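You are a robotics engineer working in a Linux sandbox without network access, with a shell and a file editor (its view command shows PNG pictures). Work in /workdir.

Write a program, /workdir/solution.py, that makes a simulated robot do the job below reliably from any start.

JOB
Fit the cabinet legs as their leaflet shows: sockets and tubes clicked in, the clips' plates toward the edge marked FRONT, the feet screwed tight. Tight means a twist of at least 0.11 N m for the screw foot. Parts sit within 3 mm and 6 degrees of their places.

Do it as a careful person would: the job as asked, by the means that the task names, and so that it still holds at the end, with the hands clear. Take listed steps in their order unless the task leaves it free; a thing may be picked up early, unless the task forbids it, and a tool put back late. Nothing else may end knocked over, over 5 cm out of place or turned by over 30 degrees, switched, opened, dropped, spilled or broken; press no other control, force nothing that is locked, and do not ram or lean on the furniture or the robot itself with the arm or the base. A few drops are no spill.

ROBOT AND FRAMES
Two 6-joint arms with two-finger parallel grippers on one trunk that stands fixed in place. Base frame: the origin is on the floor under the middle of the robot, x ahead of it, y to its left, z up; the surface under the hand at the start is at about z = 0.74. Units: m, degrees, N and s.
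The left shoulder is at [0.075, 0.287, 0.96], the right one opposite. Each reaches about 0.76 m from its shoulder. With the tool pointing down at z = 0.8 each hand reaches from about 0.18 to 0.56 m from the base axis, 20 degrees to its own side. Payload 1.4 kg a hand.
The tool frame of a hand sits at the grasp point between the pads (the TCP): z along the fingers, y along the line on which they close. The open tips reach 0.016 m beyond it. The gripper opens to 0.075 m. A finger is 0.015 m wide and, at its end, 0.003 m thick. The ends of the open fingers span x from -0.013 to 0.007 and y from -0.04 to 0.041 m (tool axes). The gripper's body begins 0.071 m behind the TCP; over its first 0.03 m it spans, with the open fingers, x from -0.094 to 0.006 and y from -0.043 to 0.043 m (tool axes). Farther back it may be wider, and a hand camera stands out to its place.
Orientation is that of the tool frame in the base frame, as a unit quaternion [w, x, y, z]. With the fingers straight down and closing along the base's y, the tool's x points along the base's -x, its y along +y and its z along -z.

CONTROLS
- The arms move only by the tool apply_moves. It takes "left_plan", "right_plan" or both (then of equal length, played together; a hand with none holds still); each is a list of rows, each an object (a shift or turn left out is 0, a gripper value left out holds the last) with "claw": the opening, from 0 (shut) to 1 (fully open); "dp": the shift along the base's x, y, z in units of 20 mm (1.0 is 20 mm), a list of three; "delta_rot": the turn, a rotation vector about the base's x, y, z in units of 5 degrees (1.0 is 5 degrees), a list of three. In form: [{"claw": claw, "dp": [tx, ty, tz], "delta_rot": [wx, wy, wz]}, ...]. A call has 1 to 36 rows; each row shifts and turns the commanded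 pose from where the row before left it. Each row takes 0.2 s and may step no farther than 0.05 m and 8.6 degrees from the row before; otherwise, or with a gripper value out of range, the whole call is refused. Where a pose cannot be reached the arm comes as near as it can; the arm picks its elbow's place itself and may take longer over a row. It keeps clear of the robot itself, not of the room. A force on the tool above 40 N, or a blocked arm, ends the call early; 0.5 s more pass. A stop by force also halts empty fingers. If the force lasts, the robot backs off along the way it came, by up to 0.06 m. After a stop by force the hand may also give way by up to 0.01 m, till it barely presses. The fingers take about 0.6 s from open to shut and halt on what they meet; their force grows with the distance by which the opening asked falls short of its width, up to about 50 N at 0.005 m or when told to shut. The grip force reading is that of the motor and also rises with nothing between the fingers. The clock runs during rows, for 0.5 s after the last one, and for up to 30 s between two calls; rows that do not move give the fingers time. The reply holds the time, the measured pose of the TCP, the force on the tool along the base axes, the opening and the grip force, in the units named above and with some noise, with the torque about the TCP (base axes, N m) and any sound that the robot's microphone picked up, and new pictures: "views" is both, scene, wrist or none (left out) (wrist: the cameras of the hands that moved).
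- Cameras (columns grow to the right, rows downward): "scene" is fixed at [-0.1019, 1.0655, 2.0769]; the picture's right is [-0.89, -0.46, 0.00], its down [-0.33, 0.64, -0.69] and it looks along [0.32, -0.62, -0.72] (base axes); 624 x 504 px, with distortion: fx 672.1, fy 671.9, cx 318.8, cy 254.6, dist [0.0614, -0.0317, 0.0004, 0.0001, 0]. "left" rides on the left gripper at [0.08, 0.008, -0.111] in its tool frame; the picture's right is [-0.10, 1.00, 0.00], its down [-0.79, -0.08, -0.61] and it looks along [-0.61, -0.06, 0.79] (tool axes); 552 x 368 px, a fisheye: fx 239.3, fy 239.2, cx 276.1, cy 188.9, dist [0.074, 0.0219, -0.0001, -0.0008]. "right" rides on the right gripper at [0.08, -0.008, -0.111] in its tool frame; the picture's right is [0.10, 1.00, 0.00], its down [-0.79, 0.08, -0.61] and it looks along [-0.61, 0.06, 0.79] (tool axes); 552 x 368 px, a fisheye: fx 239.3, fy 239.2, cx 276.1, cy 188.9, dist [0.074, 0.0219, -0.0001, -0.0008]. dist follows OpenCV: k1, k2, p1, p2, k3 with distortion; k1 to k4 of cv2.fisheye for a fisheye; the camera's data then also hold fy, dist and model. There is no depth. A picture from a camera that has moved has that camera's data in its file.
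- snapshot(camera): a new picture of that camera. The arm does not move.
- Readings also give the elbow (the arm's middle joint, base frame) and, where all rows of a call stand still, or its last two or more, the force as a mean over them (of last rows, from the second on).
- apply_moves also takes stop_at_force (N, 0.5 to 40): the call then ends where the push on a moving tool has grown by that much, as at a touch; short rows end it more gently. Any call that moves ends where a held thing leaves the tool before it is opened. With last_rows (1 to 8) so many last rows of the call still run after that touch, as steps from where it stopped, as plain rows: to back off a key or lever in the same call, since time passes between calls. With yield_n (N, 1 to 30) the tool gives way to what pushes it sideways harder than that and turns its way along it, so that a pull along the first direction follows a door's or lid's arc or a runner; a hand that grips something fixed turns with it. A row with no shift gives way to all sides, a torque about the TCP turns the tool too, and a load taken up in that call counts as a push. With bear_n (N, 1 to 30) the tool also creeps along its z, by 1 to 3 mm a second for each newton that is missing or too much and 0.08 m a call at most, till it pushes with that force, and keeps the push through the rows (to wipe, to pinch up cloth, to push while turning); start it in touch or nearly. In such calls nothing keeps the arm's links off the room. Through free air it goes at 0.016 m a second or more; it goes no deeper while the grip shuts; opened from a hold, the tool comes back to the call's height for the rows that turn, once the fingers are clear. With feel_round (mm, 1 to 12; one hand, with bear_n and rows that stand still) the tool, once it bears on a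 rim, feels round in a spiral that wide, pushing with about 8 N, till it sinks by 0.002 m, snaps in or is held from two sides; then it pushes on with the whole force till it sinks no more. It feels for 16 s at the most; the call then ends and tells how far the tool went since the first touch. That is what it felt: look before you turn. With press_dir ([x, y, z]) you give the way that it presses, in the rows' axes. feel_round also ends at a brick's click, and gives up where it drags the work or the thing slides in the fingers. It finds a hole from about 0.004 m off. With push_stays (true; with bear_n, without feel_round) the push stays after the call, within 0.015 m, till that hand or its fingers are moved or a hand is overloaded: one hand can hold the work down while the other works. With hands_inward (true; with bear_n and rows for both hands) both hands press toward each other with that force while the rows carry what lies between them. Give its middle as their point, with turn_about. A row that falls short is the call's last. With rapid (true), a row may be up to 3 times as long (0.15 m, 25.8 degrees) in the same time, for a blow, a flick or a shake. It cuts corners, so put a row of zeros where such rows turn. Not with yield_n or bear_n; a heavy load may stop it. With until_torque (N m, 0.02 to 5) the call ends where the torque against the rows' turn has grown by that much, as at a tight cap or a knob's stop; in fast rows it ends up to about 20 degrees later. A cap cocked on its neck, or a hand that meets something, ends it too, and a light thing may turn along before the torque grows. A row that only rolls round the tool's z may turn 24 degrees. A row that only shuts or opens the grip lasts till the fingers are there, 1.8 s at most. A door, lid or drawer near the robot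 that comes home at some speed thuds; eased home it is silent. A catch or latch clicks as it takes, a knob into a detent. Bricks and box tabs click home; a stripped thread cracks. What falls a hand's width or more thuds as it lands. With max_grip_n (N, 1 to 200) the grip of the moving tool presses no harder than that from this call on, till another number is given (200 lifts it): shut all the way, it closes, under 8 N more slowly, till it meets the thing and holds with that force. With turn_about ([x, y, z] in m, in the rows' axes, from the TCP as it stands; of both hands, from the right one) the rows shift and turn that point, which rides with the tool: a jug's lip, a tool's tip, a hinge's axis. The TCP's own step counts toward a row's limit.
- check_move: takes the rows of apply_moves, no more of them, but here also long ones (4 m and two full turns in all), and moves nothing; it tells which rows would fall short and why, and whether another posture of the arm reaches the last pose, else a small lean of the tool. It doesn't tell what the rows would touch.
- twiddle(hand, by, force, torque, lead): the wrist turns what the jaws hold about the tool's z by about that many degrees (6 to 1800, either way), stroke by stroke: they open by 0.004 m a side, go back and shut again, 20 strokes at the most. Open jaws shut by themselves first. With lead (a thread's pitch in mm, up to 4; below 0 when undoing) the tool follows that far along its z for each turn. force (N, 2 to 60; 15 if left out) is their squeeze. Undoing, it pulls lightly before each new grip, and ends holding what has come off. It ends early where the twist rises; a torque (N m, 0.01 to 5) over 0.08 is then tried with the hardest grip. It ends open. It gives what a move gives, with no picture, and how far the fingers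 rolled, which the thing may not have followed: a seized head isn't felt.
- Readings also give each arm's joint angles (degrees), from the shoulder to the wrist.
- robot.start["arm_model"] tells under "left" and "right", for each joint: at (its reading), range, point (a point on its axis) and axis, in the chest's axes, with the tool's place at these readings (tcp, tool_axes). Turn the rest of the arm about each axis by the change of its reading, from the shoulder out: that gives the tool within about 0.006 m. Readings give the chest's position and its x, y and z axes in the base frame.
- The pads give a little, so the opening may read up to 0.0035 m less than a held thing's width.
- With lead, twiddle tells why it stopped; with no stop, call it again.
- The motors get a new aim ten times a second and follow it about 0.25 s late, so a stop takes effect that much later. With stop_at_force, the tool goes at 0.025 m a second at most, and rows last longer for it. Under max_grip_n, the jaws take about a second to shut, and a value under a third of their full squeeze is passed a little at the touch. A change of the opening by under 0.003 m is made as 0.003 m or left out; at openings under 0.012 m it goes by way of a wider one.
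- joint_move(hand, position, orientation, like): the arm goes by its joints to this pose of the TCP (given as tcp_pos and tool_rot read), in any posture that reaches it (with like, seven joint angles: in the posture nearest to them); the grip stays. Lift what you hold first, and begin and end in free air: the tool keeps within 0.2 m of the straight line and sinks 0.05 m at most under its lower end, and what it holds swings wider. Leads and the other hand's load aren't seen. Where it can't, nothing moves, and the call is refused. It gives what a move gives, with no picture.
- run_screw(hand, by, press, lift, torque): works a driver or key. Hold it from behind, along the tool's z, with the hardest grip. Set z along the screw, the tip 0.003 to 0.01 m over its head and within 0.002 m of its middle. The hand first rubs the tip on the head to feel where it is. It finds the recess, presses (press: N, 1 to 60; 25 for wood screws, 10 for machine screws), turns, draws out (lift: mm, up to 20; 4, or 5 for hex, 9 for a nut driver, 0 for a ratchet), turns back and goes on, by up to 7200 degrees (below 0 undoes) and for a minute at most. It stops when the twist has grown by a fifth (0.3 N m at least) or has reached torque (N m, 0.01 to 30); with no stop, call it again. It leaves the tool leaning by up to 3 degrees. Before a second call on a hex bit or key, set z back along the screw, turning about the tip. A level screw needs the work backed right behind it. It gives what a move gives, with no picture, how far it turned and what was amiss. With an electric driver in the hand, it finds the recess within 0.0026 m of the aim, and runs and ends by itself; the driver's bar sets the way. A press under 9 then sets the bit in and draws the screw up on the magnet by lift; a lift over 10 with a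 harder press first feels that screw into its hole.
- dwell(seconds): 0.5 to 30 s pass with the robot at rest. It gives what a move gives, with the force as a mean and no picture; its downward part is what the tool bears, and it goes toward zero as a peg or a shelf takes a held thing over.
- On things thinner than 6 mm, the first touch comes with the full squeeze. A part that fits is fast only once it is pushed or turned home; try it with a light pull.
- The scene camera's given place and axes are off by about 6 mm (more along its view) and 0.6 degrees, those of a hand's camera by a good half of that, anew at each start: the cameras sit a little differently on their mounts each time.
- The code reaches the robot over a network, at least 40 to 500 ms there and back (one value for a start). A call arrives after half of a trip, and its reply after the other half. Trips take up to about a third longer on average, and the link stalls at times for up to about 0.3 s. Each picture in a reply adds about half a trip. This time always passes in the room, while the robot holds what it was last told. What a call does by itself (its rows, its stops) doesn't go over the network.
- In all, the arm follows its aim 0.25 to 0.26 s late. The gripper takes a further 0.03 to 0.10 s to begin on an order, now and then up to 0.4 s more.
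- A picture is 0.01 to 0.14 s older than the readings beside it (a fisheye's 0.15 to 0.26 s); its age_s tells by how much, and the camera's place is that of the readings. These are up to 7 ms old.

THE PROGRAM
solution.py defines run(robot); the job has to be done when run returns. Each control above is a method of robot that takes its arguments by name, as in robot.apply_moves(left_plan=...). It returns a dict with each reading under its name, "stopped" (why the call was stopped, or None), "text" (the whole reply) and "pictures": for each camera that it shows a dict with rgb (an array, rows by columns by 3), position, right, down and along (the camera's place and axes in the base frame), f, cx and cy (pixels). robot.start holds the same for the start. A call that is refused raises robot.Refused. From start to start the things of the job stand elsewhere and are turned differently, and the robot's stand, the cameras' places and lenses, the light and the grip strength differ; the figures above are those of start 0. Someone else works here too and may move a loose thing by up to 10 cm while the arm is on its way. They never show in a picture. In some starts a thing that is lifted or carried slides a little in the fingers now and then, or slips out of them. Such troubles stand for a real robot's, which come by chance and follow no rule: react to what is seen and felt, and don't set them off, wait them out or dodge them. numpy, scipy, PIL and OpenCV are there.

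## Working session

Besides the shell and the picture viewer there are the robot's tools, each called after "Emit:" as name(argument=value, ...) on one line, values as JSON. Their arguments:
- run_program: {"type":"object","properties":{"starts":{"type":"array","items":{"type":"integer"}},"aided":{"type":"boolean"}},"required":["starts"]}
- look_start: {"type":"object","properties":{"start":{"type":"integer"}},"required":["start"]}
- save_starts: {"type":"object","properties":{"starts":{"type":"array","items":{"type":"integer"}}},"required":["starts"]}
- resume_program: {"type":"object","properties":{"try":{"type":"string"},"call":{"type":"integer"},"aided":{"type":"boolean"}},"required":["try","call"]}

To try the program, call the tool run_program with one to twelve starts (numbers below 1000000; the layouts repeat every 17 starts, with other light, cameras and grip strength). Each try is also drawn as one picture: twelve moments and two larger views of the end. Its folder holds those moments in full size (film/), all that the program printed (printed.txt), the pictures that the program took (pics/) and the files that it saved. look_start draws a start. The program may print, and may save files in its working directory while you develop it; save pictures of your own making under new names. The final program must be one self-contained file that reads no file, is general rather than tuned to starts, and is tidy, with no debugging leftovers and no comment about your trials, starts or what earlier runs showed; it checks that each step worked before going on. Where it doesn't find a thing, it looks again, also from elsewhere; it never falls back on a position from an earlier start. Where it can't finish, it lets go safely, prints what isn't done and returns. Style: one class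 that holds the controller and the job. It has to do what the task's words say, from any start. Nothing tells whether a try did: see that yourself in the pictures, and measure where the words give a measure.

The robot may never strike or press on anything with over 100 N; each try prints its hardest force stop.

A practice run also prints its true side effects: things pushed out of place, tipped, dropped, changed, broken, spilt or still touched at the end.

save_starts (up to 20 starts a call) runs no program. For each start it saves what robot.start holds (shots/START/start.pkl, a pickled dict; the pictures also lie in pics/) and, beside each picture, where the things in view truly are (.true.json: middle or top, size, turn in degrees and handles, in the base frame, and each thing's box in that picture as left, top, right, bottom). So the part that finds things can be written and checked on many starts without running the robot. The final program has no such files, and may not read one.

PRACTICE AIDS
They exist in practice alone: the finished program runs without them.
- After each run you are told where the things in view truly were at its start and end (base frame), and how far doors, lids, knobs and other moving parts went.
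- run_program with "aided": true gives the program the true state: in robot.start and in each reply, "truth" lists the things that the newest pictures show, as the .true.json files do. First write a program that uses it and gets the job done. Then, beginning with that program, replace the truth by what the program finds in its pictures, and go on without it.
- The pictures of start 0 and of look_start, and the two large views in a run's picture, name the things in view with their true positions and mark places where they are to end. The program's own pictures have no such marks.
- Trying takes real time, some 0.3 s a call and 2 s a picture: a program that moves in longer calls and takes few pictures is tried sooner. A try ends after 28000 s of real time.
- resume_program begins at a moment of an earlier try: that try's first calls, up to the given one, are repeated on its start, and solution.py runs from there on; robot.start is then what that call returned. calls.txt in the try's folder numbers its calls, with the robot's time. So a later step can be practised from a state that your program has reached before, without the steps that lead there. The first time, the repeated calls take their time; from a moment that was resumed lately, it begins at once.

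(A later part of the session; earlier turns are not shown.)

```bash
cd /workdir && cat src/c1_motion.py src/c2_sight.py
```

```text
from src.model import *


class LegFitter:
    """The controller and the job."""

    def __init__(self, robot):
        self.robot = robot
        self.reply = robot.start
        self.random = np.random.default_rng(0)
        self.errors = {hand: ERROR_MEAN.copy() for hand in HANDS}
        self.play = {hand: np.zeros(6) for hand in HANDS}
        self.aim = {hand: self.reading(hand) for hand in HANDS}
        self.joints = {hand: backward(hand, self.aim[hand]) for hand in HANDS}
        self.lead = {hand: np.zeros(6) for hand in HANDS}
        self.held = {hand: None for hand in HANDS}
        self.mounts = {hand: [] for hand in HANDS}
        self.lens = {}
        self.white = {}
        self.views = []
        self.panel = None
        self.loose = []
        self.fitted = {}
        self.tight = set()
        self.heard = ""
        self.table = None
        self.doubtful = None
        self.set_heights(np.where(MAP[..., 0] > 0.56, 1.05, 0.85))
        for hand in HANDS:
            self.look(hand, robot.start["pictures"][hand])

    # ------------------------------------------------------------ talking to the robot

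    def call(self, name, **arguments):
        reply = getattr(self.robot, name)(**arguments)
        self.called(name, reply)  # DBG
        if "left_tcp_pos" in reply:
            self.reply = reply
            self.heard += " ".join(line for line in reply["text"].splitlines() if line.startswith("heard"))
            for hand in HANDS:
                q = backward(hand, self.reading(hand))
                if np.isfinite(q).all():
                    moved = (q - self.joints[hand]) / np.maximum(-ERROR_MEAN[6:12], 1e-3)
                    self.play[hand], self.joints[hand] = np.clip(self.play[hand] + moved, -1, 1), q
        return reply

    def reading(self, hand):
        w, x, y, z = self.reply[hand + "_tool_rot"]
        return frame(self.reply[hand + "_tcp_pos"], Rotation.from_quat([x, y, z, w]).as_matrix())

    def tool(self, hand):
        """Where the tool truly is."""
        return true_tool(hand, self.joints[hand], self.play[hand], self.errors[hand])

    def gap(self, hand):
        return self.reply[hand + "_finger_gap"]

    def command_for(self, hand, tools):
        """What to command so that the tool truly gets to these poses."""
        commands = tools
        for _ in range(3):
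            q = backward(hand, commands)
            step = inverse(true_tool(hand, q, self.play[hand], self.errors[hand])) @ tools
            commands = commands @ np.where(np.isfinite(step), step, np.eye(4))
        return commands

    def follow(self, hand, commands, **options):
        """Plays commanded poses as rows; tells why they were stopped, if they were."""
        last, rows = self.aim[hand], []
        for command in commands:
            step = untwist(inverse(last) @ command)
            count = int(max(np.linalg.norm(step[:3]) / 0.045, np.linalg.norm(step[3:]) / (8.3 * DEG))) + 1
            rows += list(blend(last, command, np.arange(1, count + 1) / count))
            last = command
        for first in range(0, len(rows), 36):
            poses = [self.aim[hand]] + rows[first:first + 36]
            plan = [{"dp": ((b[:3, 3] - a[:3, 3]) / 0.02).tolist(),
                     "delta_rot": (rotvec(b[:3, :3] @ a[:3, :3].T) / (5 * DEG)).tolist()}
                    for a, b in zip(poses, poses[1:])]
            stopped = self.call("apply_moves", **{hand + "_plan": plan}, **options)["stopped"]
            self.aim[hand] = self.reading(hand) if stopped else poses[-1]
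            if stopped:
                self.show(hand, "STOP")  # DBG
                return stopped
        return None

    def steer(self, hand, tools, push=0.0, **options):
        """Leads the tool through poses. The commands run ahead by the joints' friction, and bend the soft joints
        just so far that the tool, if it is held at these poses, pushes straight down with so many newtons."""
        q = backward(hand, self.command_for(hand, tools))
        if not np.isfinite(q).all():
            return "out of reach"
        leads = [np.clip((backward(hand, self.aim[hand]) - self.joints[hand]) / DRAG, -1, 1)]
        for step in np.diff(q, axis=0, prepend=self.joints[hand][None]):
            leads.append(np.clip(np.nan_to_num(leads[-1]) + 8 * step / DRAG, -1, 1))
        links = link_frames(hand, q)
        levers = np.stack([(links[j][:, :3, :3] @ JOINT_AXES[j]
                            * np.cross(UP, links[6][:, :3, 3] - links[j][:, :3, 3])).sum(-1) for j in range(6)], -1)
        self.lead[hand] = DRAG * leads[-1]
        commands = list(forward(hand, q + DRAG * leads[1:] + push * levers / STIFFNESS))
        return self.follow(hand, commands + commands[-1:] * 2, **options)

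    def glide(self, hand, goal, push=0.0, step=0.012):
        """A straight move of the tool."""
        start = self.tool(hand)
        way = untwist(inverse(start) @ goal)
        count = int(max(np.linalg.norm(way[:3]) / step, np.linalg.norm(way[3:]) / (5 * DEG))) + 1
        return self.steer(hand, blend(start, goal, np.arange(1, count + 1) / count), push)

    def trim(self, hand):
        """In free air, brings the aim as it is reckoned here into line with where the arm has come to rest."""
        aim, rest = self.aim[hand], forward(hand, self.joints[hand] + self.lead[hand])
        self.aim[hand] = blend(aim, rest, 0.3 if np.linalg.norm(aim[:3, 3] - rest[:3, 3]) < 0.004 else 1.0)

    def settle(self, hand, goal, within=0.0005):
        """A straight move through free air, corrected till the tool rests at the goal."""
        self.glide(hand, goal)
        for _ in range(6):
            miss = np.linalg.norm((goal[:3, 3] - self.tool(hand)[:3, 3]) * [1, 1, 0.5])
            if not within < miss < 0.008:
                return
            self.trim(hand)
            self.glide(hand, goal)

    def grip(self, hand, force):
        self.call("apply_moves", **{hand + "_plan": [{"claw": 0.0}]}, max_grip_n=force)

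    def open(self, hand, gap=OPEN):
        self.call("apply_moves", **{hand + "_plan": [{"claw": min(gap / OPEN, 1.0)}]})
        self.held[hand] = None

    # ------------------------------------------------------------ keeping clear

    def set_heights(self, heights):
        """Takes the heights of all that is not part of the job, and works out the distances from it."""
        levels = MAP_CORNER[2] + CELL * np.arange(70)
        self.heights = heights
        self.field = CELL * (ndimage.distance_transform_edt(levels > heights[..., None]) - 0.5).astype(np.float32)

    def things(self):
        """Kind and pose of everything of known shape that is not in a hand."""
        if self.panel is None:
            return []
        return ([SimpleNamespace(kind="panel", pose=self.panel)] + self.loose
                + [SimpleNamespace(kind=kind, pose=self.panel @ seat) for (kind, _), seat in self.fitted.items()])

    def room(self, points, things):
        """How far points are from the table, the things and all else on it."""
        cells = np.moveaxis((points - MAP_CORNER) / CELL, -1, 0)
        room = np.minimum(ndimage.map_coordinates(self.field, cells, order=1, mode="nearest"), points[..., 2] - TABLE)
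        for thing in things:
            local = apply(inverse(thing.pose), points)
            near = (local ** 2).sum(-1) < (np.linalg.norm(SURFACES[thing.kind], axis=1).max() + 0.07) ** 2
            if near.any():
                room[near] = np.minimum(room[near], distance(SOLIDS[thing.kind], local[near]))
        return room

    def middle(self):
        """The middle of the work, sideways."""
        return -0.18 if self.panel is None else self.panel[1, 3]

    def bounds(self, hand):
        """Where an arm must not go: to the other arm, and into the room beside the work."""
        y, far = 1000 * self.middle(), 2000
        if hand == "left":
            return [box((-far, far), (-far, -310), (0, far)), box((150, far), (y + 580, far), (0, far))]
        return [box((-far, far), (y + 300, far), (0, far)), box((150, far), (-far, y - 680), (0, far))]

    def reach(self, hand, tools):
        """How far the joints stay from their ends at these poses."""
        return joint_margin(backward(hand, tools) - self.errors[hand][:6])

    def clearance(self, hand, tools, gap, things=None, load=None):
        """The least room round the arm, and round its load, at each of these poses."""
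        things = self.things() if things is None else things
        spheres = hand_spheres(gap)
        points, radii = apply(tools, spheres[:, :3]), spheres[:, 3]
        if load is not None:
            points = np.concatenate([points, apply(tools @ load.grasp, SURFACES[load.kind])], 1)
            radii = np.pad(radii, (0, points.shape[1] - len(radii)))
        links = link_frames(hand, np.nan_to_num(backward(hand, tools)))
        shoulder, elbow, wrist = (links[j][:, None, :3, 3] for j in (1, 2, 3))
        upper = elbow - shoulder
        along = np.clip(((points - shoulder) * upper).sum(-1) / LINKS[2, 2] ** 2, 0, 1)[..., None]
        own = np.minimum(np.linalg.norm(points - shoulder - along * upper, axis=-1) - 0.039,
                         distance(ROBOT_STAND, points))
        forearm = elbow + np.linspace(0, 1, 5)[:, None] * (wrist - elbow)
        points, radii = np.concatenate([points, forearm], 1), np.append(radii, [0.045] * 5)
        room = np.minimum(self.room(points, things), distance(self.bounds(hand), points))
        room[:, :-5] = np.minimum(room[:, :-5], own)
        return (room - radii).min(1)

    def route(self, hand, goal):
        """Joint angles along a clear way to the goal, or None."""
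        ends = np.array([backward(hand, self.aim[hand]), backward(hand, self.command_for(hand, goal))])
        if not np.isfinite(ends).all():
            return None

        def room(q):
            return self.clearance(hand, true_tool(hand, q, 0, self.errors[hand]), self.gap(hand), load=self.held[hand])

        def between(a, b):
            count = int(np.abs((b - a) * [1, 1, 1, 0.6, 0.6, 0.3]).max() / (2 * DEG)) + 2
            return a + np.linspace(0, 1, count)[:, None] * (b - a)

        def clear(i, j):
            q = between(nodes[i], nodes[j])
            gone = np.linalg.norm(forward(hand, q)[:, None, :3, 3] - forward(hand, ends)[:, :3, 3], axis=-1)
            return (room(q) > np.minimum(0.016, (at_ends - 0.002 + 0.2 * gone).min(1))).all()

        at_ends, nodes = room(ends), ends
        if clear(0, 1):
            return [between(*ends)]
        for spread in (0.3, 1.0, 2.0):
            share = np.clip(self.random.uniform(-0.5, 1.5, (90, 1)), 0, 1)
            tools = forward(hand, ends[0] + share * (ends[1] - ends[0]))
            tools[:, :3, 3] += self.random.normal(0, 0.03 * spread, (90, 3)) + self.random.uniform(0, 0.13, (90, 1)) * UP
            extra = backward(hand, tools @ twist(self.random.normal(0, 0.2 * spread, (90, 6)) * [0, 0, 0, 1, 1, 2]))
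            extra = extra[joint_margin(extra) > 3 * DEG]
            nodes = np.vstack([ends, extra[room(extra) > 0.022][:30]])
            cost, checked = np.linalg.norm((nodes[:, None] - nodes) * [1, 1, 1, 0.5, 0.5, 0.3], axis=-1) + 0.1, set()
            for _ in range(50):
                lengths, before = shortest_path(cost, indices=1, return_predecessors=True)
                if np.isinf(lengths[0]):
                    break
                way = [0]
                while way[-1] != 1:
                    way.append(before[way[-1]])
                for i, j in zip(way, way[1:]):
                    if (i, j) not in checked and not clear(i, j):
                        cost[i, j] = cost[j, i] = np.inf
                        break
                    checked.add((i, j))
                else:
                    return [between(nodes[i], nodes[j]) for i, j in zip(way, way[1:])]
        return None

    def travel(self, hand, goal):
        """Takes the tool to the goal by a clear way, with the other arm out of it; tells whether it got there."""
        self.park(HANDS[hand == "left"])
        return self.swing(hand, goal)

    def swing(self, hand, goal):
        stretches = self.route(hand, goal)
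        if stretches is None:
            self.log("no route", hand, goal[:3, 3])  # DBG
            return False
        q = np.vstack([q[::-2][::-1] for q in stretches])
        if self.steer(hand, true_tool(hand, q, self.play[hand], self.errors[hand])):
            return False
        self.trim(hand)
        return True

    def park(self, hand):
        y = np.clip(self.middle() + 0.43, 0.29, 0.42) if hand == "left" else -0.45
        goal = tool_pose([0.25, y, 1.0], np.arctan2(y - ARM_BASE[hand][1], 0.19), 0.1)
        return np.linalg.norm(self.tool(hand)[:3, 3] - goal[:3, 3]) < 0.03 or self.swing(hand, goal)
from src.model import *


class LegFitter:

    # ------------------------------------------------------------ pictures and calibration

    def look(self, hand, picture=None):
        """Takes a picture with a hand's camera."""
        if picture is None:
            picture = self.call("snapshot", camera=hand)["pictures"][hand]
        axes = Rotation.from_matrix(np.array([picture["right"], picture["down"], picture["along"]]).T)
        camera = frame(picture["position"], axes.as_matrix())
        self.mounts[hand].append(inverse(self.reading(hand)) @ camera)
        self.lens[hand] = {key: picture[key] for key in ("model", "f", "fy", "cx", "cy", "dist")}
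        self.lens[hand]["size"] = picture["rgb"].shape
        read = frame(self.reading(hand)[:3, 3], (camera @ inverse(self.given_mount(hand)))[:3, :3])
        view = SimpleNamespace(hand=hand, rgb=picture["rgb"], lens=self.lens[hand], q=backward(hand, read),
                               play=self.play[hand], gap=self.gap(hand), seen=None)
        self.place_view(view)
        if self.white:
            self.develop(view)
        self.views.append(view)
        self.looked(view)  # DBG
        return view

    def given_mount(self, hand):
        mounts = np.array(self.mounts[hand])
        return frame(mounts[:, :3, 3].mean(0), Rotation.from_matrix(mounts[:, :3, :3]).mean().as_matrix())

    def mount(self, hand):
        """The camera's true pose in the tool frame."""
        return self.given_mount(hand) @ twist(self.errors[hand][54:])

    def place_view(self, view):
        view.tool = true_tool(view.hand, view.q, view.play, self.errors[view.hand])
        view.pose = view.tool @ self.mount(view.hand)

    def develop(self, view):
        """Works out a picture's colours, and where the robot hides the table in it."""
        view.edges, view.masks = colour_maps(view.rgb, self.white[view.hand])
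        rows, columns = view.rgb.shape[:2]
        ways = rays(view.lens, np.stack(np.meshgrid(np.arange(1, columns, 3), np.arange(1, rows, 3)), -1))
        stand = np.isfinite(first_hit(ROBOT_STAND, view.pose[:3, 3], ways @ view.pose[:3, :3].T))
        stand = cv2.resize(cv2.dilate(stand.astype(np.float32), np.ones((5, 5))), (columns, rows))
        view.blind = np.maximum(stand, hand_mask(view.lens, self.mount(view.hand), view.gap))

    def colours_at(self, views, points):
        """The colours that the pictures show at the points, where the gripper does not hide them."""
        colours = [np.zeros((0, 3))]
        for view in views:
            pixels = project(view.lens, apply(inverse(view.pose), points))
            hidden = sample(hand_mask(view.lens, self.mount(view.hand), view.gap), pixels)
            colours.append(sample(view.rgb, pixels)[hidden < 0.5])
        return np.vstack(colours)

    def balance_colours(self):
        """Takes the panel's top for white."""
        points = apply(self.panel, 0.02 * np.mgrid[-4:5, -3:4, :1].reshape(3, -1).T)
        self.white = {hand: np.median(self.colours_at(self.sightings(hand), points), axis=0) for hand in HANDS}
        for view in self.views:
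            self.develop(view)

    def look_around(self, hand, points, count, earlier=(), lowest=0.86):
        """Yields pictures that show the points from ways that the earlier ones did not."""
        number = 2500
        tools = tool_pose(points[self.random.integers(len(points), size=number)],
                          self.random.uniform(-2.6, 2.6, number), self.random.uniform(-0.35, 0.65, number))
        tools = tools @ shift(self.random.uniform(-0.06, 0.03, number), self.random.normal(0, 0.07, number),
                              -self.random.uniform(0.11, 0.27, number))
        tools = tools[(self.reach(hand, tools) > 7 * DEG) & (tools[:, 2, 3] > lowest)][:400]
        tools = tools[self.clearance(hand, tools, OPEN) > 0.02]
        cameras = np.concatenate([tools @ self.mount(hand)] + [view.pose[None] for view in earlier])
        local = apply(inverse(cameras), points)
        hidden = sample(hand_mask(self.lens[hand], self.mount(hand), OPEN), project(self.lens[hand], local))
        ways = unit(cameras[:, None, :3, 3] - points)
        hidden += [first_hit(ROBOT_STAND, eye, points - eye) < 1 for eye in cameras[:, :3, 3]]
        worth = ((hidden < 0.5) * np.minimum(1, 0.3 / np.linalg.norm(local, axis=-1)) ** 2
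                 * np.clip(4 * (ways[..., 2] - 0.35), 0, 1))
        novelty, untried = np.ones(worth.shape), list(range(len(tools)))

        def count_in(i):
            novelty[:] *= 1 - 0.9 * worth[i] * np.exp(-((ways - ways[i]) ** 2).sum(-1) / 0.25)

        for i in range(len(tools), len(cameras)):
            count_in(i)
        while count and untried:
            best = untried.pop(np.argmax((worth * novelty).sum(1)[untried]))
            if self.travel(hand, tools[best]):
                count_in(best)
                count -= 1
                yield self.look(hand)

    def spots_on_panel(self, view):
        """The dark spots of a picture, and where they would lie at the height of the panel's top."""
        spots = dark_spots(view.rgb)
        ways = rays(view.lens, spots) @ view.pose[:3, :3].T
        spots, ways = spots[ways[:, 2] < -0.15], ways[ways[:, 2] < -0.15]
        return spots, view.pose[:3, 3] + ways * (PANEL_TOP - view.pose[2, 3]) / ways[:, 2:]

    def sight_holes(self, view, panel, groups):
        """Works out the camera's pose over the panel from at least so many of its groups of four holes."""
        camera, (spots, flat) = inverse(panel) @ view.pose, self.spots_on_panel(view)
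        flat = apply(inverse(panel), flat)[:, :2]
        holes, pixels = [], []
        for leg, middle in enumerate(LEGS):
            near = np.flatnonzero(np.linalg.norm(flat - middle, axis=1) < 0.055)[:12]
            for four in map(list, itertools.combinations(near, 4)):
                square = flat[four] - flat[four].mean(0)
                order = 2 * (square[:, 0] > 0) + (square[:, 1] > 0)
                if len(set(order)) == 4 and np.abs(square - PEGS[order]).max() < 0.0055:
                    holes += list(4 * leg + order)
                    pixels += list(spots[four])
                    break
        if len(holes) < 4 * groups:
            return False

        def residuals(x):
            return (project(view.lens, apply(inverse(camera @ twist(x)), HOLES[holes])) - pixels).reshape(len(x), -1)

        x, information = gauss_newton(residuals, np.zeros(6), 8)
        if not np.sqrt(np.mean(residuals(x[None]) ** 2)) < 0.35:
            return False
        view.seen, view.doubt = camera @ twist(x), np.linalg.inv(information) * 0.15 ** 2
        view.holes = holes, np.array(pixels)  # DBG
        return True

    def panel_guesses(self, view):
        """Poses of the panel, but for half a turn, that would explain three groups of spots in a picture."""
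        flat = self.spots_on_panel(view)[1]
        groups = np.unique(np.linalg.norm(flat[:, None] - flat, axis=-1) < 0.05, axis=0)
        for corner, long, short in itertools.permutations([flat[g].mean(0) for g in groups if g.sum() == 4], 3):
            sides = np.linalg.norm([long - corner, short - corner], axis=1) / (2 * LEGS[3])
            if np.abs(sides - 1).max() < 0.25:
                yield frame((long + short) / 2) @ turn(z=np.arctan2(*(long - corner)[1::-1]))

    def sightings(self, hand):
        return [view for view in self.views if view.hand == hand and view.seen is not None]

    def find_panel(self):
        ground = MAP[30:90:6, 90:200:6].reshape(-1, 3)
        searches = [self.look_around(hand, ground, 4) for hand in HANDS * 3]
        for view in itertools.chain(list(self.views), *searches):
            if any(self.sight_holes(view, guess, 3) for guess in self.panel_guesses(view)):
                found = view.pose @ inverse(view.seen)
                self.panel = shift(*found[:2, 3], PANEL_TOP) @ turn(z=heading(found))
                self.fit_errors()
                self.set_heights(np.where(MAP[..., 0] > self.panel[0, 3] + 0.2, 1.05, 0.85))
                return True
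        return False

    def calibrate(self, hand):
        """Takes pictures of the holes from many postures, to which the arm's errors are fitted."""
        for view in self.look_around(hand, apply(self.panel, HOLES), 24):
            guesses = [guess @ turn(z=np.pi * round((heading(self.panel) - heading(guess)) / np.pi))
                       for guess in self.panel_guesses(view)]
            if any(self.sight_holes(view, guess, 2) for guess in guesses + [self.panel]):
                self.fit_errors()
            if len(self.sightings(hand)) >= 11:
                break
        return len(self.sightings(hand)) >= 5

    def face_front(self):
        """Turns the panel's frame so that the blue label lies at its front edge; tells whether that is plain."""
        blue = []
        for side in (self.panel, self.panel @ turn(z=np.pi)):
            seen = self.colours_at(self.views, apply(side, LABEL))
            blue.append(np.median((seen[:, 2] - seen[:, 0]) / (seen[:, 2] + seen[:, 0] + 1)) if len(seen) else np.nan)
        self.log("blue", blue)  # DBG
        if blue[1] > blue[0]:
            self.panel = self.panel @ turn(z=np.pi)
            for view in self.sightings("left") + self.sightings("right"):  # DBG
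                view.seen = turn(z=np.pi) @ view.seen  # DBG
        return abs(blue[0] - blue[1]) > 0.08

    def fit_errors(self):
        sightings = {}
        for hand in HANDS:
            views = self.sightings(hand)
            if views:
                q, mount = np.array([view.q for view in views]), self.given_mount(hand)
                shaken = forward(hand, q[:, None] + np.diag([0.05, 0.04, 0.04, 0.07, 0.08, 0.12]) * DEG)
                shake = untwist(inverse(forward(hand, q) @ mount)[:, None] @ shaken @ mount)
                doubt = (np.array([view.doubt for view in views]) + np.swapaxes(shake, 1, 2) @ shake
                         + np.diag([0.0002] * 3 + [0.03 * DEG] * 3) ** 2)
                sightings[hand] = (q, np.array([view.play for view in views]), gravity_torques(hand, q), mount,
                                   np.array([view.seen for view in views]), np.linalg.inv(np.linalg.cholesky(doubt)))

        def panel(x):
            return self.panel @ shift(0.01 * x[..., 120], 0.01 * x[..., 121]) @ turn(z=0.02 * x[..., 122])

        def errors(x, hand):
            return ERROR_MEAN + ERROR_SPREAD * (x[..., :60] if hand == "left" else x[..., 60:120])

        def residuals(x):
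            terms = [x[:, :120], 0.01 * x[:, 120:]]
            for hand, (q, play, torques, mount, seen, weight) in sightings.items():
                e = errors(x, hand)[:, None]
                cameras = true_tool(hand, q, play, e, torques) @ mount @ twist(e[..., 54:])
                misses = untwist(inverse(cameras) @ panel(x)[:, None] @ seen)
                terms.append((weight @ misses[..., None]).reshape(len(x), -1))
            return np.hstack(terms)

        start = np.concatenate([(self.errors[hand] - ERROR_MEAN) / ERROR_SPREAD for hand in HANDS] + [np.zeros(3)])
        x, _ = gauss_newton(residuals, start, 4)
        self.calibrated = np.sqrt(np.mean(residuals(x[None])[0, 123:] ** 2)), np.linalg.norm(x[:120])  # DBG
        self.errors, self.panel = {hand: errors(x, hand) for hand in HANDS}, panel(x)
        for view in self.views:
            self.place_view(view)

    def survey(self, hand):
        """Takes pictures of the table on a hand's side of the panel."""
        side = 1 if hand == "left" else -1
        ground = MAP[18:125:7, ::7].reshape(-1, 3)
        across = side * (ground[:, 1] - self.panel[1, 3])
        ground = ground[(across > 0.12) & (across < 0.5)]
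        return list(self.look_around(hand, ground, 9, self.views))
```

```bash
cd /workdir && cat src/c3_find.py src/c4_plan.py
```

```text
from src.colour import *


class LegFitter:

    # ------------------------------------------------------------ finding things

    def worth(self, view, points):
        """How well a picture shows the points, and their pixels."""
        local = apply(inverse(view.pose).astype(points.dtype), points)
        pixels, far = project(view.lens, local), np.linalg.norm(local, axis=-1)
        steep = np.clip(4 * ((view.pose[2, 3] - points[..., 2]) / far - 0.3), 0, 1)
        return (sample(view.blind, pixels) < 0.5) * np.minimum(1, 0.3 / far) ** 2 * steep, pixels

    def best_views(self, views, thing, count):
        points = apply(thing.pose, SURFACES[thing.kind][::3])
        worth = np.array([self.worth(view, points)[0].mean() for view in views])
        return [views[i] for i in np.argsort(-worth)[:count] if worth[i] > 0.1]

    def contour(self, view, thing, others, pegs=False):
        """Points of a thing's outline that a picture should show, the image's normals there, and which are rings."""
        camera, eye = inverse(view.pose), view.pose[:3, 3]
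        solids = [box((-170.2, 170.2), (-118.3, 118.3), (-0.5, 0))] if thing.kind == "panel" else SOLIDS[thing.kind]
        step = 0.006 if thing.kind in ("panel", "block") else 0.0025
        points, along, away, inner = outline(solids, RINGS.get(thing.kind, []), apply(inverse(thing.pose), eye), step)
        keep = points[:, 2] > 0.0089 if thing.kind == "socket" and not pegs else np.full(len(points), True)
        keep &= points[:, 2] < 0.0089 if pegs else True
        points, along, away = (apply(thing.pose, p) for p in (points, points + 1e-4 * along, points + 0.002 * away))
        pixels, along_px, away_px = (project(view.lens, apply(camera, p)) for p in (points, along, away))
        normals = unit(along_px - pixels)[:, ::-1] * [1, -1]
        normals *= np.sign(((away_px - pixels) * normals).sum(1))[:, None]
        keep &= sample(view.blind, pixels) < 0.5
        for other in others:
            if other is not thing and np.linalg.norm(other.pose[:2, 3] - thing.pose[:2, 3]) < 0.3:
                local = inverse(other.pose)
                hit = first_hit(SOLIDS[other.kind], apply(local, eye), (away - eye) @ local[:3, :3].T)
                keep &= hit > np.where((COLOUR[other.kind] == COLOUR[thing.kind]) & ~inner, 1e6, 0.995)
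        return points[keep], normals[keep], inner[keep]

    def fit(self, things, views, spread, about=None, others=(), span=6, within=1.0):
        """The rigid move that best lays the things' outlines on the pictures' edges, and the share of them
        that then lie on an edge. The spread says how far it may shift and turn, in the given frame.
        Besides, all edges may lie a little in or out, and each of several pictures a little aside."""
        about = frame(things[0].pose[:3, 3]) if about is None else about
        spread = np.concatenate([spread, [0.25], np.full(2 * len(views), 0.8 * (len(views) > 1))]) + 1e-9
        x, support, hessian = np.zeros(len(spread)), 0.0, np.diag(spread ** -2)
        for spans in ((span, span / 2 + 1), (3, 2, 2)):
            move = about @ twist(x[:6]) @ inverse(about)
            moved = [SimpleNamespace(kind=thing.kind, pose=move @ thing.pose) for thing in things]
            contours = [(i, COLOUR[thing.kind], *self.contour(view, thing, moved + list(others)))
                        for i, view in enumerate(views) for thing in moved]
            near = [np.linalg.norm(contour[2][:, :2] - about[:2, 3], axis=1) < within for contour in contours]
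            contours = [(i, colour, *(a[k] for a in arrays)) for (i, colour, *arrays), k in zip(contours, near)
                        if k.sum() > 3]
            for width in spans if contours else ():
                moves = about @ twist(x[:6] + np.vstack([np.zeros(6), 1e-5 * np.eye(6)])) @ inverse(move @ about)
                hessian, gradient, met = np.diag(spread ** -2), -x / spread ** 2, []
                for i, colour, points, normals, inner in contours:
                    view, jacobian = views[i], np.zeros((len(points), len(x)))
                    pixels = project(view.lens, apply(inverse(view.pose) @ moves, points))
                    jacobian[:, :6] = ((pixels[1:] - pixels[0]) * normals).sum(-1).T / 1e-5
                    jacobian[:, 6], jacobian[:, 7 + 2 * i:9 + 2 * i] = ~inner, normals
                    pixels = pixels[0] + (jacobian[:, 6:] @ x[6:])[:, None] * normals
                    offsets, strength = edge_offsets(view.edges[colour], pixels, normals, width)
                    if inner.any():
                        offsets[inner], strength[inner] = edge_offsets(view.edges["light"], pixels[inner],
                                                                       normals[inner], width)
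                    strength = np.clip(strength / 0.25, 0, 1)
                    weight = strength ** 2 / (1 + (3 * offsets / width) ** 2) ** 2
                    hessian += jacobian.T @ (weight[:, None] * jacobian)
                    gradient += jacobian.T @ (weight * offsets)
                    met.append(strength * np.exp(-0.5 * (offsets / 0.7) ** 2))
                x = x + np.linalg.solve(hessian, gradient)
                support = np.concatenate(met).sum() / (sum(map(len, met)) + 10)
        self.fitted_by = x[:7], np.sqrt(np.diag(np.linalg.inv(hessian)))[:7]  # DBG
        return about @ twist(x[:6]) @ inverse(about), support

    def match(self, thing, views, spread, about=None):
        """Moves a thing to where the pictures show it, if need be from some way off; tells how well it fits there."""
        others = [other for other in self.things() if other is not thing]
        move, support = self.fit([thing], views, spread, about, others, 5)
        if support < 0.55:
            move, support = max((move, support), self.fit([thing], views, 2.5 * np.array(spread), about, others, 14),
                                key=lambda result: result[1])
        if support > 0.3:
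            thing.pose = move @ thing.pose
        return support

    def refine(self, thing, views, others=(), lean=0.03):
        """Fits a loose thing to the pictures that show it best; tells how well it fits."""
        views = self.best_views(views, thing, 8)
        middle = frame(apply(thing.pose, SURFACES[thing.kind].mean(0)))
        heading_counts = thing.kind in ("clip", "block") or abs(thing.pose[2, 2]) < 0.95
        move, support = self.fit([thing], views, [0.005, 0.005, 0.001, lean, lean, 0.15 * heading_counts], middle,
                                 [other for other in others if other is not thing])
        thing.pose, thing.support = move @ thing.pose, support * min(1.0, len(views) / 3)
        return thing.support

    def votes(self, views):
        """For each point, the share of the pictures that show each colour there, and the pictures' weight."""
        total, weight = np.zeros(SPACE.shape[:-1] + (len(COLOURS),), np.float32), np.zeros(SPACE.shape[:-1], np.float32)
        for view in views:
            near = self.worth(view, SPACE[:, :, 0])[0] + self.worth(view, SPACE[:, :, -1])[0] > 0.2
            worth, pixels = self.worth(view, SPACE[near])
            total[near] += worth[..., None] * sample(view.masks, pixels)
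            weight[near] += worth
        return total / (weight[..., None] + 0.05), weight

    def map_table(self, votes, weight):
        """Works out the table's outline from where its colour shows at its height."""
        green = ndimage.binary_opening((votes[:, :, 0, -1] > 0.6) & (weight[:, :, 0] > 0.5), iterations=2)
        self.table = ConvexHull(MAP[green][:, :2]).equations

    def on_table(self, points):
        """How far inside the table's outline points lie."""
        return -(points[..., :2] @ self.table[:, :2].T + self.table[:, 2]).max(-1)

    def proposals(self, kind, votes):
        """Poses in which a thing's shape matches the votes for its colour, the best first."""
        filled = np.clip((votes[..., COLOURS.index(COLOUR[kind])] - 0.45) / 0.45, 0, 1)
        filled *= self.on_table(SPACE[:, :, :1]) > -0.005
        half = int(np.ptp(SURFACES[kind], axis=0).max() * 0.75 / CELL) + 3
        cells = CELL * (np.moveaxis(np.mgrid[-half:half + 1, -half:half + 1, :SPACE.shape[2]], 0, -1) + UP / 2)
        over = distance(SOLIDS["panel"], apply(inverse(self.panel), SPACE[:, :, 1])) < 0
        filled[over] = np.pad(filled[over][:, 3:-1] * 0.4 + filled[over][:, 4:] * 0.6, ((0, 0), (0, 4)))
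        found = []
        for rest, count in RESTS[kind]:
            poses, scores = turn(z=np.arange(count) * 2 * np.pi / count) @ rest, []
            for pose in poses:
                depth = distance(SOLIDS[kind], apply(inverse(pose), cells))
                inside, shell = depth < 0, (depth > 0.004) & (depth < 0.011)
                kernel = (inside / inside.sum() - 0.8 * shell / shell.sum()).astype(np.float32)
                scores.append(sum(cv2.filter2D(filled[:, :, z], -1, kernel[:, :, z])
                                  for z in np.flatnonzero(kernel.any((0, 1)))))
            scores = np.array(scores)
            peaks = (scores == ndimage.maximum_filter(scores, (max(count // 3, 1), 7, 7), mode="wrap")) & (scores > 0.45)
            for i, a, b in np.argwhere(peaks):
                place = SPACE[a, b, 0, :2].astype(float)
                found.append(SimpleNamespace(kind=kind, pose=shift(*place, PANEL_TOP if over[a, b] else TABLE) @ poses[i], score=scores[i, a, b]))
        return sorted(found, key=lambda thing: -thing.score)

    def overlap(self, a, b):
        """Whether two things would lie in each other."""
        if np.linalg.norm(a.pose[:3, 3] - b.pose[:3, 3]) > 0.25:
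            return False
        if {a.kind, b.kind} == {"foot", "block"}:
            foot, block = (a, b) if a.kind == "foot" else (b, a)
            return distance(SOLIDS["block"], apply(inverse(block.pose) @ foot.pose, [0, 0, 0.031])) < 0
        return any(distance(SOLIDS[p.kind], apply(inverse(p.pose) @ q.pose, CORES[q.kind])).min() < -0.003
                   for p, q in ((a, b), (b, a)))

    def missing(self, kind):
        present = self.things() + [load for load in self.held.values() if load]
        return COUNTS[kind] - sum(thing.kind == kind for thing in present)

    def find_things(self, views, votes):
        """Adds the missing things that the pictures show to the loose ones."""
        def fits_in(thing):
            return self.missing(thing.kind) and not any(self.overlap(thing, other) for other in self.things())

        old = len(self.loose)
        for kinds in (["block"], ORDER):
            found = [thing for kind in filter(self.missing, kinds)
                     for thing in list(filter(fits_in, self.proposals(kind, votes)))[:120]]
            for least in (0.55, 0.4):
                found = [thing for thing in found if fits_in(thing) and self.refine(thing, views, self.things()) > 0.25]
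                for thing in sorted(found, key=lambda thing: -thing.support):
                    if thing.support > least and fits_in(thing):
                        self.loose.append(thing)
        for thing in self.loose[old:]:
            self.refine(thing, views, self.things(), lean=0.06)
            if thing.kind == "socket":
                self.find_pegs(thing, self.best_views(views, thing, 20), self.things())

    def find_pegs(self, socket, views, others, trust=0.0):
        """Turns a socket about its axis to where the pictures show its pegs, or leaves it if they show
        them less plainly than it is trusted."""
        turns, scores = np.arange(-45, 45, 1.5) * DEG, []
        for angle in turns:
            trial, met = SimpleNamespace(kind="socket", pose=socket.pose @ turn(z=angle)), [np.zeros(5)]
            for view in views:
                points, normals, _ = self.contour(view, trial, [other for other in others if other is not socket], True)
                if len(points):
                    offsets, strength = edge_offsets(view.edges["grey"], self.worth(view, points)[1], normals, 2)
                    met.append(np.clip(strength / 0.25, 0, 1) * np.exp(-0.5 * offsets ** 2))
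            scores.append(np.concatenate(met).mean())
        scores = ndimage.gaussian_filter1d(scores, 1.0, mode="wrap")
        self.peg_scores = scores  # DBG
        socket.pose = socket.pose @ turn(z=turns[np.argmax(scores + trust * np.exp(-0.5 * (turns / (7 * DEG)) ** 2))])

    def map_heights(self, votes, weight):
        """Maps the pale things that are not part of the job, and all that the pictures have not shown to be free."""
        white, green = votes[..., COLOURS.index("white")], votes[..., COLOURS.index("green")]
        known = np.any([distance(SOLIDS[thing.kind], apply(inverse(thing.pose), SPACE[:, :, :10:3])).min(2)
                        < (0.012 if thing.kind in PARTS else 0.025) for thing in self.things()], axis=0)
        unknown = ~known & (self.on_table(MAP) > 0.01)
        tops = (((white > 0.55) & (green < 0.2) & (weight > 0.8))[:, :, :13] * np.arange(1, 14)).max(2) * unknown
        labels, _ = ndimage.label(ndimage.binary_closing(tops > 0, iterations=2))
        large = (labels > 0) & (np.bincount(labels.ravel())[labels] > 14)
        heights = TABLE + large * (CELL * ndimage.maximum_filter(tops, 7) + 0.018)
        hidden = ((green[:, :, 0] < 0.3) & unknown) | (weight[:, :, 0] < 0.2)
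        hidden = ndimage.binary_opening(np.pad(hidden, 8, "edge"), np.ones((13, 13)))[8:-8, 8:-8]
        heights[hidden] = np.where(MAP[hidden][:, 0] > self.panel[0, 3] + 0.12, 1.05, 0.83)
        self.set_heights(heights)

    def assembly(self):
        return [thing for thing in self.things() if not any(thing is other for other in self.loose)]

    def assembly_on(self, panel):
        return [SimpleNamespace(kind=thing.kind, pose=panel @ inverse(self.panel) @ thing.pose) for thing in self.assembly()]

    def track_panel(self, views, others=()):
        """Follows the loose panel, with what is fitted to it; gives its pose as the pictures show it, or None."""
        panel = self.panel
        for span in (9, 4):
            move, support = self.fit(self.assembly_on(panel), views, [0.008, 0.008, 0.002, 0.007, 0.007, 0.04],
                                     others=self.loose + list(others), span=span)
            panel = move @ panel
        self.log("panel", round(support, 2), (untwist(inverse(self.panel) @ panel) * [1e3, 1e3, 1e3, 57, 57, 57]).round(1))  # DBG
        if support < 0.4:
            return None
        self.panel = shift(*panel[:2, 3], PANEL_TOP) @ turn(z=heading(panel))
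        return panel

    def regain_panel(self, views, votes):
        """Finds the panel by its colour after it has been moved."""
        white = (votes[:, :, 3, COLOURS.index("white")] > 0.5).astype(np.float32)
        cells = CELL * np.moveaxis(np.mgrid[-45:46, -45:46, -1:0], 0, -1)[:, :, 0]
        near, before, best = np.linalg.norm(MAP - self.panel[:3, 3], axis=-1) < 0.15, self.panel, -np.inf
        for yaw in heading(before) + np.arange(-45, 46, 2) * DEG:
            depth = distance(SOLIDS["panel"], apply(turn(z=-yaw), cells))
            kernel = (depth <= 0) * 1.0 - (depth > 0) * (depth < 0.015)
            scores = cv2.filter2D(white, -1, kernel) * near
            if scores.max() > best:
                best, self.panel = scores.max(), shift(*MAP[scores == scores.max()][0, :2], PANEL_TOP) @ turn(z=yaw)
        if self.track_panel(views) is None:
            self.panel = before

    def notice(self, view):
        """Gives up the loose things in whose place a picture shows the bare table."""
        for thing in list(self.loose):
            middle = SURFACES[thing.kind].mean(0)
            worth, pixels = self.worth(view, apply(thing.pose, CORES[thing.kind] * 0.8 + 0.2 * middle))
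            colours = dict(zip(COLOURS, worth @ sample(view.masks, pixels) / (worth.sum() + 1e-6)))
            if worth.mean() > 0.5 and colours[COLOUR[thing.kind]] < 0.15 and colours["green"] > 0.7:
                self.log("gone", thing.kind, thing.pose[:3, 3], colours)  # DBG
                self.forget(thing)

    def forget(self, thing):
        self.loose = [other for other in self.loose if other is not thing]
        self.doubtful = thing.pose[:3, 3]

    def search(self):
        """Looks over the table, first where something was lost, till all things are placed again."""
        place, self.doubtful, views = self.doubtful, None, []
        for radius, count in ((0.17, 6), (0.3, 5), (1.0, 9)):
            ground = MAP[::6, ::6].reshape(-1, 3)
            ground = ground[(self.on_table(ground) > 0) & (np.linalg.norm(ground - place, axis=1) < radius)
                            & (np.abs(ground[:, 1] - self.middle()) < 0.55) & (ground[:, 0] < 0.74)]
            for hand in [HANDS[int(place[1] < -0.02)]] if radius < 0.2 else HANDS:
                near = ground[np.linalg.norm(ground - ARM_BASE[hand], axis=1) < 0.72]
                views += self.look_around(hand, near, count, views) if len(near) else []
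            votes, _ = self.votes(views)
            if self.best_views(views, self.assembly()[0], 1) and self.track_panel(views) is None:
                self.regain_panel(views, votes)
            for thing in list(self.loose):
                trial = SimpleNamespace(kind=thing.kind, pose=thing.pose)
                others = [other for other in self.things() if other is not thing]
                if len(self.best_views(views, thing, 3)) == 3:
                    if self.refine(trial, views, others) > 0.4:
                        thing.pose = trial.pose
                    else:
                        self.forget(thing)
            self.find_things(views, votes)
            self.doubtful = None
            self.log("search", radius, len(views), {kind: self.missing(kind) for kind in COUNTS})  # DBG
            if not any(map(self.missing, ORDER)):
                return
from src.colour import *


class LegFitter:

    # ------------------------------------------------------------ planning grasps

    def seat(self, kind, leg):
        """A part's place in the panel's frame."""
        return shift(*LEGS[leg], PARTS[kind].seat)

    def strain(self, hand, tools, gap, things, rise=RISE):
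        """How awkward it is to work at each pose and to rise from it; inf where that cannot be done."""
        cost = np.full(len(tools), np.inf)
        reach = np.minimum(self.reach(hand, tools), self.reach(hand, shift(z=rise) @ tools))
        able = np.flatnonzero((reach > 3 * DEG) & (tools[:, 2, 2] < -0.4))
        if len(able):
            able = able[self.clearance(hand, tools[able], gap, things) > 0.0015]
        if len(able):
            room = self.clearance(hand, shift(z=0.007) @ tools[able], gap, things)
            cost[able] = ((np.maximum(0.012 - room, 0) / 0.005) ** 2 + (np.maximum(12 * DEG - reach[able], 0) / 0.15) ** 2
                          + 1 + tools[able, 2, 2])
        return cost

    def fitting_strain(self, hand, kind, leg, grasps):
        """The same for fitting a part in each grasp."""
        part, tools = PARTS[kind], self.panel @ self.seat(kind, leg) @ grasps
        lean, (least, best, most) = np.arctan2(-tools[:, 2, 0], -tools[:, 2, 2]), part.leans
        cost, able = np.full(len(tools), np.inf), (lean > least) & (lean < most)
        cost[able] = self.strain(hand, tools[able], part.width + SLACK, self.things(), part.entry + 0.022)
        arm = link_frames(hand, np.nan_to_num(backward(hand, tools)))[3][:, :3, 3] - tools[:, :3, 3]
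        return cost + ((lean - best) / (22 * DEG)) ** 2 + 4 * (1 - unit(arm)[:, 2])

    def family_strains(self, kind, strain):
        """For each hand and family of grasps, the least of what strain(hand, grasps) gives."""
        grasps, families = GRASPS[kind]
        least = np.full((2, families.max() + 1), np.inf)
        for row, hand in zip(least, HANDS):
            np.minimum.at(row, families, strain(hand, grasps))
        return least

    def stations(self, kind, count):
        """Free places where a part could be put down, for the other hand or for a new grasp."""
        places = self.random.uniform([0.22, self.middle() - 0.4, TABLE], [0.56, self.middle() + 0.35, TABLE], (600, 3))
        places[::2] = apply(self.panel, self.random.uniform([-0.075, -0.08, 0], [0.075, 0.08, 0], (300, 3)))
        ring = apply(turn(z=np.arange(8) * np.pi / 4), [[0.04, 0, 0.018], [0.02, 0, 0.018], [0.055, 0, 0.018]])
        room = self.room(places[:, None] + ring.reshape(-1, 3), self.things()).min(1)
        places = places[(room > 0.012) & (self.on_table(places) > 0.07)][:count]
        rests = [rest for rest, _ in RESTS[kind] if apply(rest, SURFACES[kind])[:, 2].min() < 0.001]
        if all(thing.pose[2, 2] > 0.95 for thing in self.loose if thing.kind == kind):
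            rests = rests[:1]
        return np.array([frame(place) @ turn(z=self.random.uniform(-np.pi, np.pi)) @ rests[i % 3 and i % len(rests)]
                         for i, place in enumerate(places)]).reshape(-1, 4, 4)

    def plan(self, kind, leg, count):
        """Chooses the part, hand and grasp that lead best to a leg's seat, by way of stations if need be."""
        grasps, families = GRASPS[kind]
        gap, things, stations = PARTS[kind].width + SLACK, self.things(), self.stations(kind, count)
        fitting = self.family_strains(kind, lambda hand, g: self.fitting_strain(hand, kind, leg, g))
        handling = np.array([self.family_strains(kind, lambda hand, g: self.strain(hand, pose @ g, gap, things))
                             for pose in stations]).reshape((-1,) + fitting.shape)
        holding = fitting
        for _ in range(4):
            onward = (handling + holding).min((1, 2)) + np.where(stations[:, 2, 2] > 0.95, 2.0, 4.0)
            holding = np.minimum(fitting, (handling + onward[:, None, None]).min(0, initial=np.inf))
        best = None
        for thing, (side, hand) in itertools.product(self.loose, enumerate(HANDS)):
            if thing.kind == kind:
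                others = [other for other in things if other is not thing]
                cost = self.strain(hand, thing.pose @ grasps, gap, others) + holding[side, families]
                cost += 1.5 * getattr(thing, "tries", 0) * self.random.random(len(cost))
                if cost.min() < (best.cost if best else np.inf):
                    best = SimpleNamespace(cost=cost.min(), thing=thing, hand=hand, grasp=grasps[cost.argmin()],
                                           stations=stations, onward=onward)
        return best

    def alike(self, kind):
        """The turns after which a part looks the same."""
        return turn(z=np.arange(PARTS[kind].symmetry) * 2 * np.pi / PARTS[kind].symmetry)

    def best_fitting(self, hand, leg):
        """The cost of fitting the held part as it is held, and the turn about its axis that is best for it."""
        load = self.held[hand]
        turns = self.alike(load.kind)
        cost = self.fitting_strain(hand, load.kind, leg, turns @ inverse(load.grasp))
        return cost.min(), turns[cost.argmin()]

    def best_stations(self, hand, plan):
        """Costs and poses for putting the held part down, the best first."""
        load = self.held[hand]
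        turns, choices = self.alike(load.kind), []
        for pose, onward in zip(plan.stations, np.minimum(plan.onward, 50)):
            cost = self.strain(hand, pose @ turns @ inverse(load.grasp), PARTS[load.kind].width + SLACK, self.things())
            if np.isfinite(cost.min()):
                choices.append((cost.min() + onward, pose @ turns[cost.argmin()]))
        return sorted(choices, key=lambda choice: choice[0])

    def longest_stroke(self, leg):
        """The hand that can turn a foot farthest in one go, and the grasps that it passes through, clockwise."""
        part, best = PARTS["foot"], (0, None, None)
        others = [thing for thing in self.things() if thing.kind != "foot" or not self.at_leg(thing, leg)]
        for hand, lean in itertools.product(HANDS, np.arange(-10, 51, 10) * DEG):
            grasps = tool_pose(part.height * UP, -STROKE_STEP * np.arange(90), lean) @ shift(-0.001, 0, -part.beyond)
            strain = self.strain(hand, self.panel @ self.seat("foot", leg) @ grasps, part.width + SLACK, others, 0.05)
            runs, _ = ndimage.label(strain < 1.2)
            if runs.any():
                run = np.flatnonzero(runs == 1 + np.bincount(runs)[1:].argmax())[:30]
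                if len(run) * np.cos(lean) ** 2 > max(best[0], 2):
                    best = len(run) * np.cos(lean) ** 2, hand, grasps[run]
        return best[1:]

    def at_leg(self, thing, leg):
        return np.linalg.norm(apply(inverse(self.panel), thing.pose[:3, 3])[:2] - LEGS[leg]) < 0.01
```

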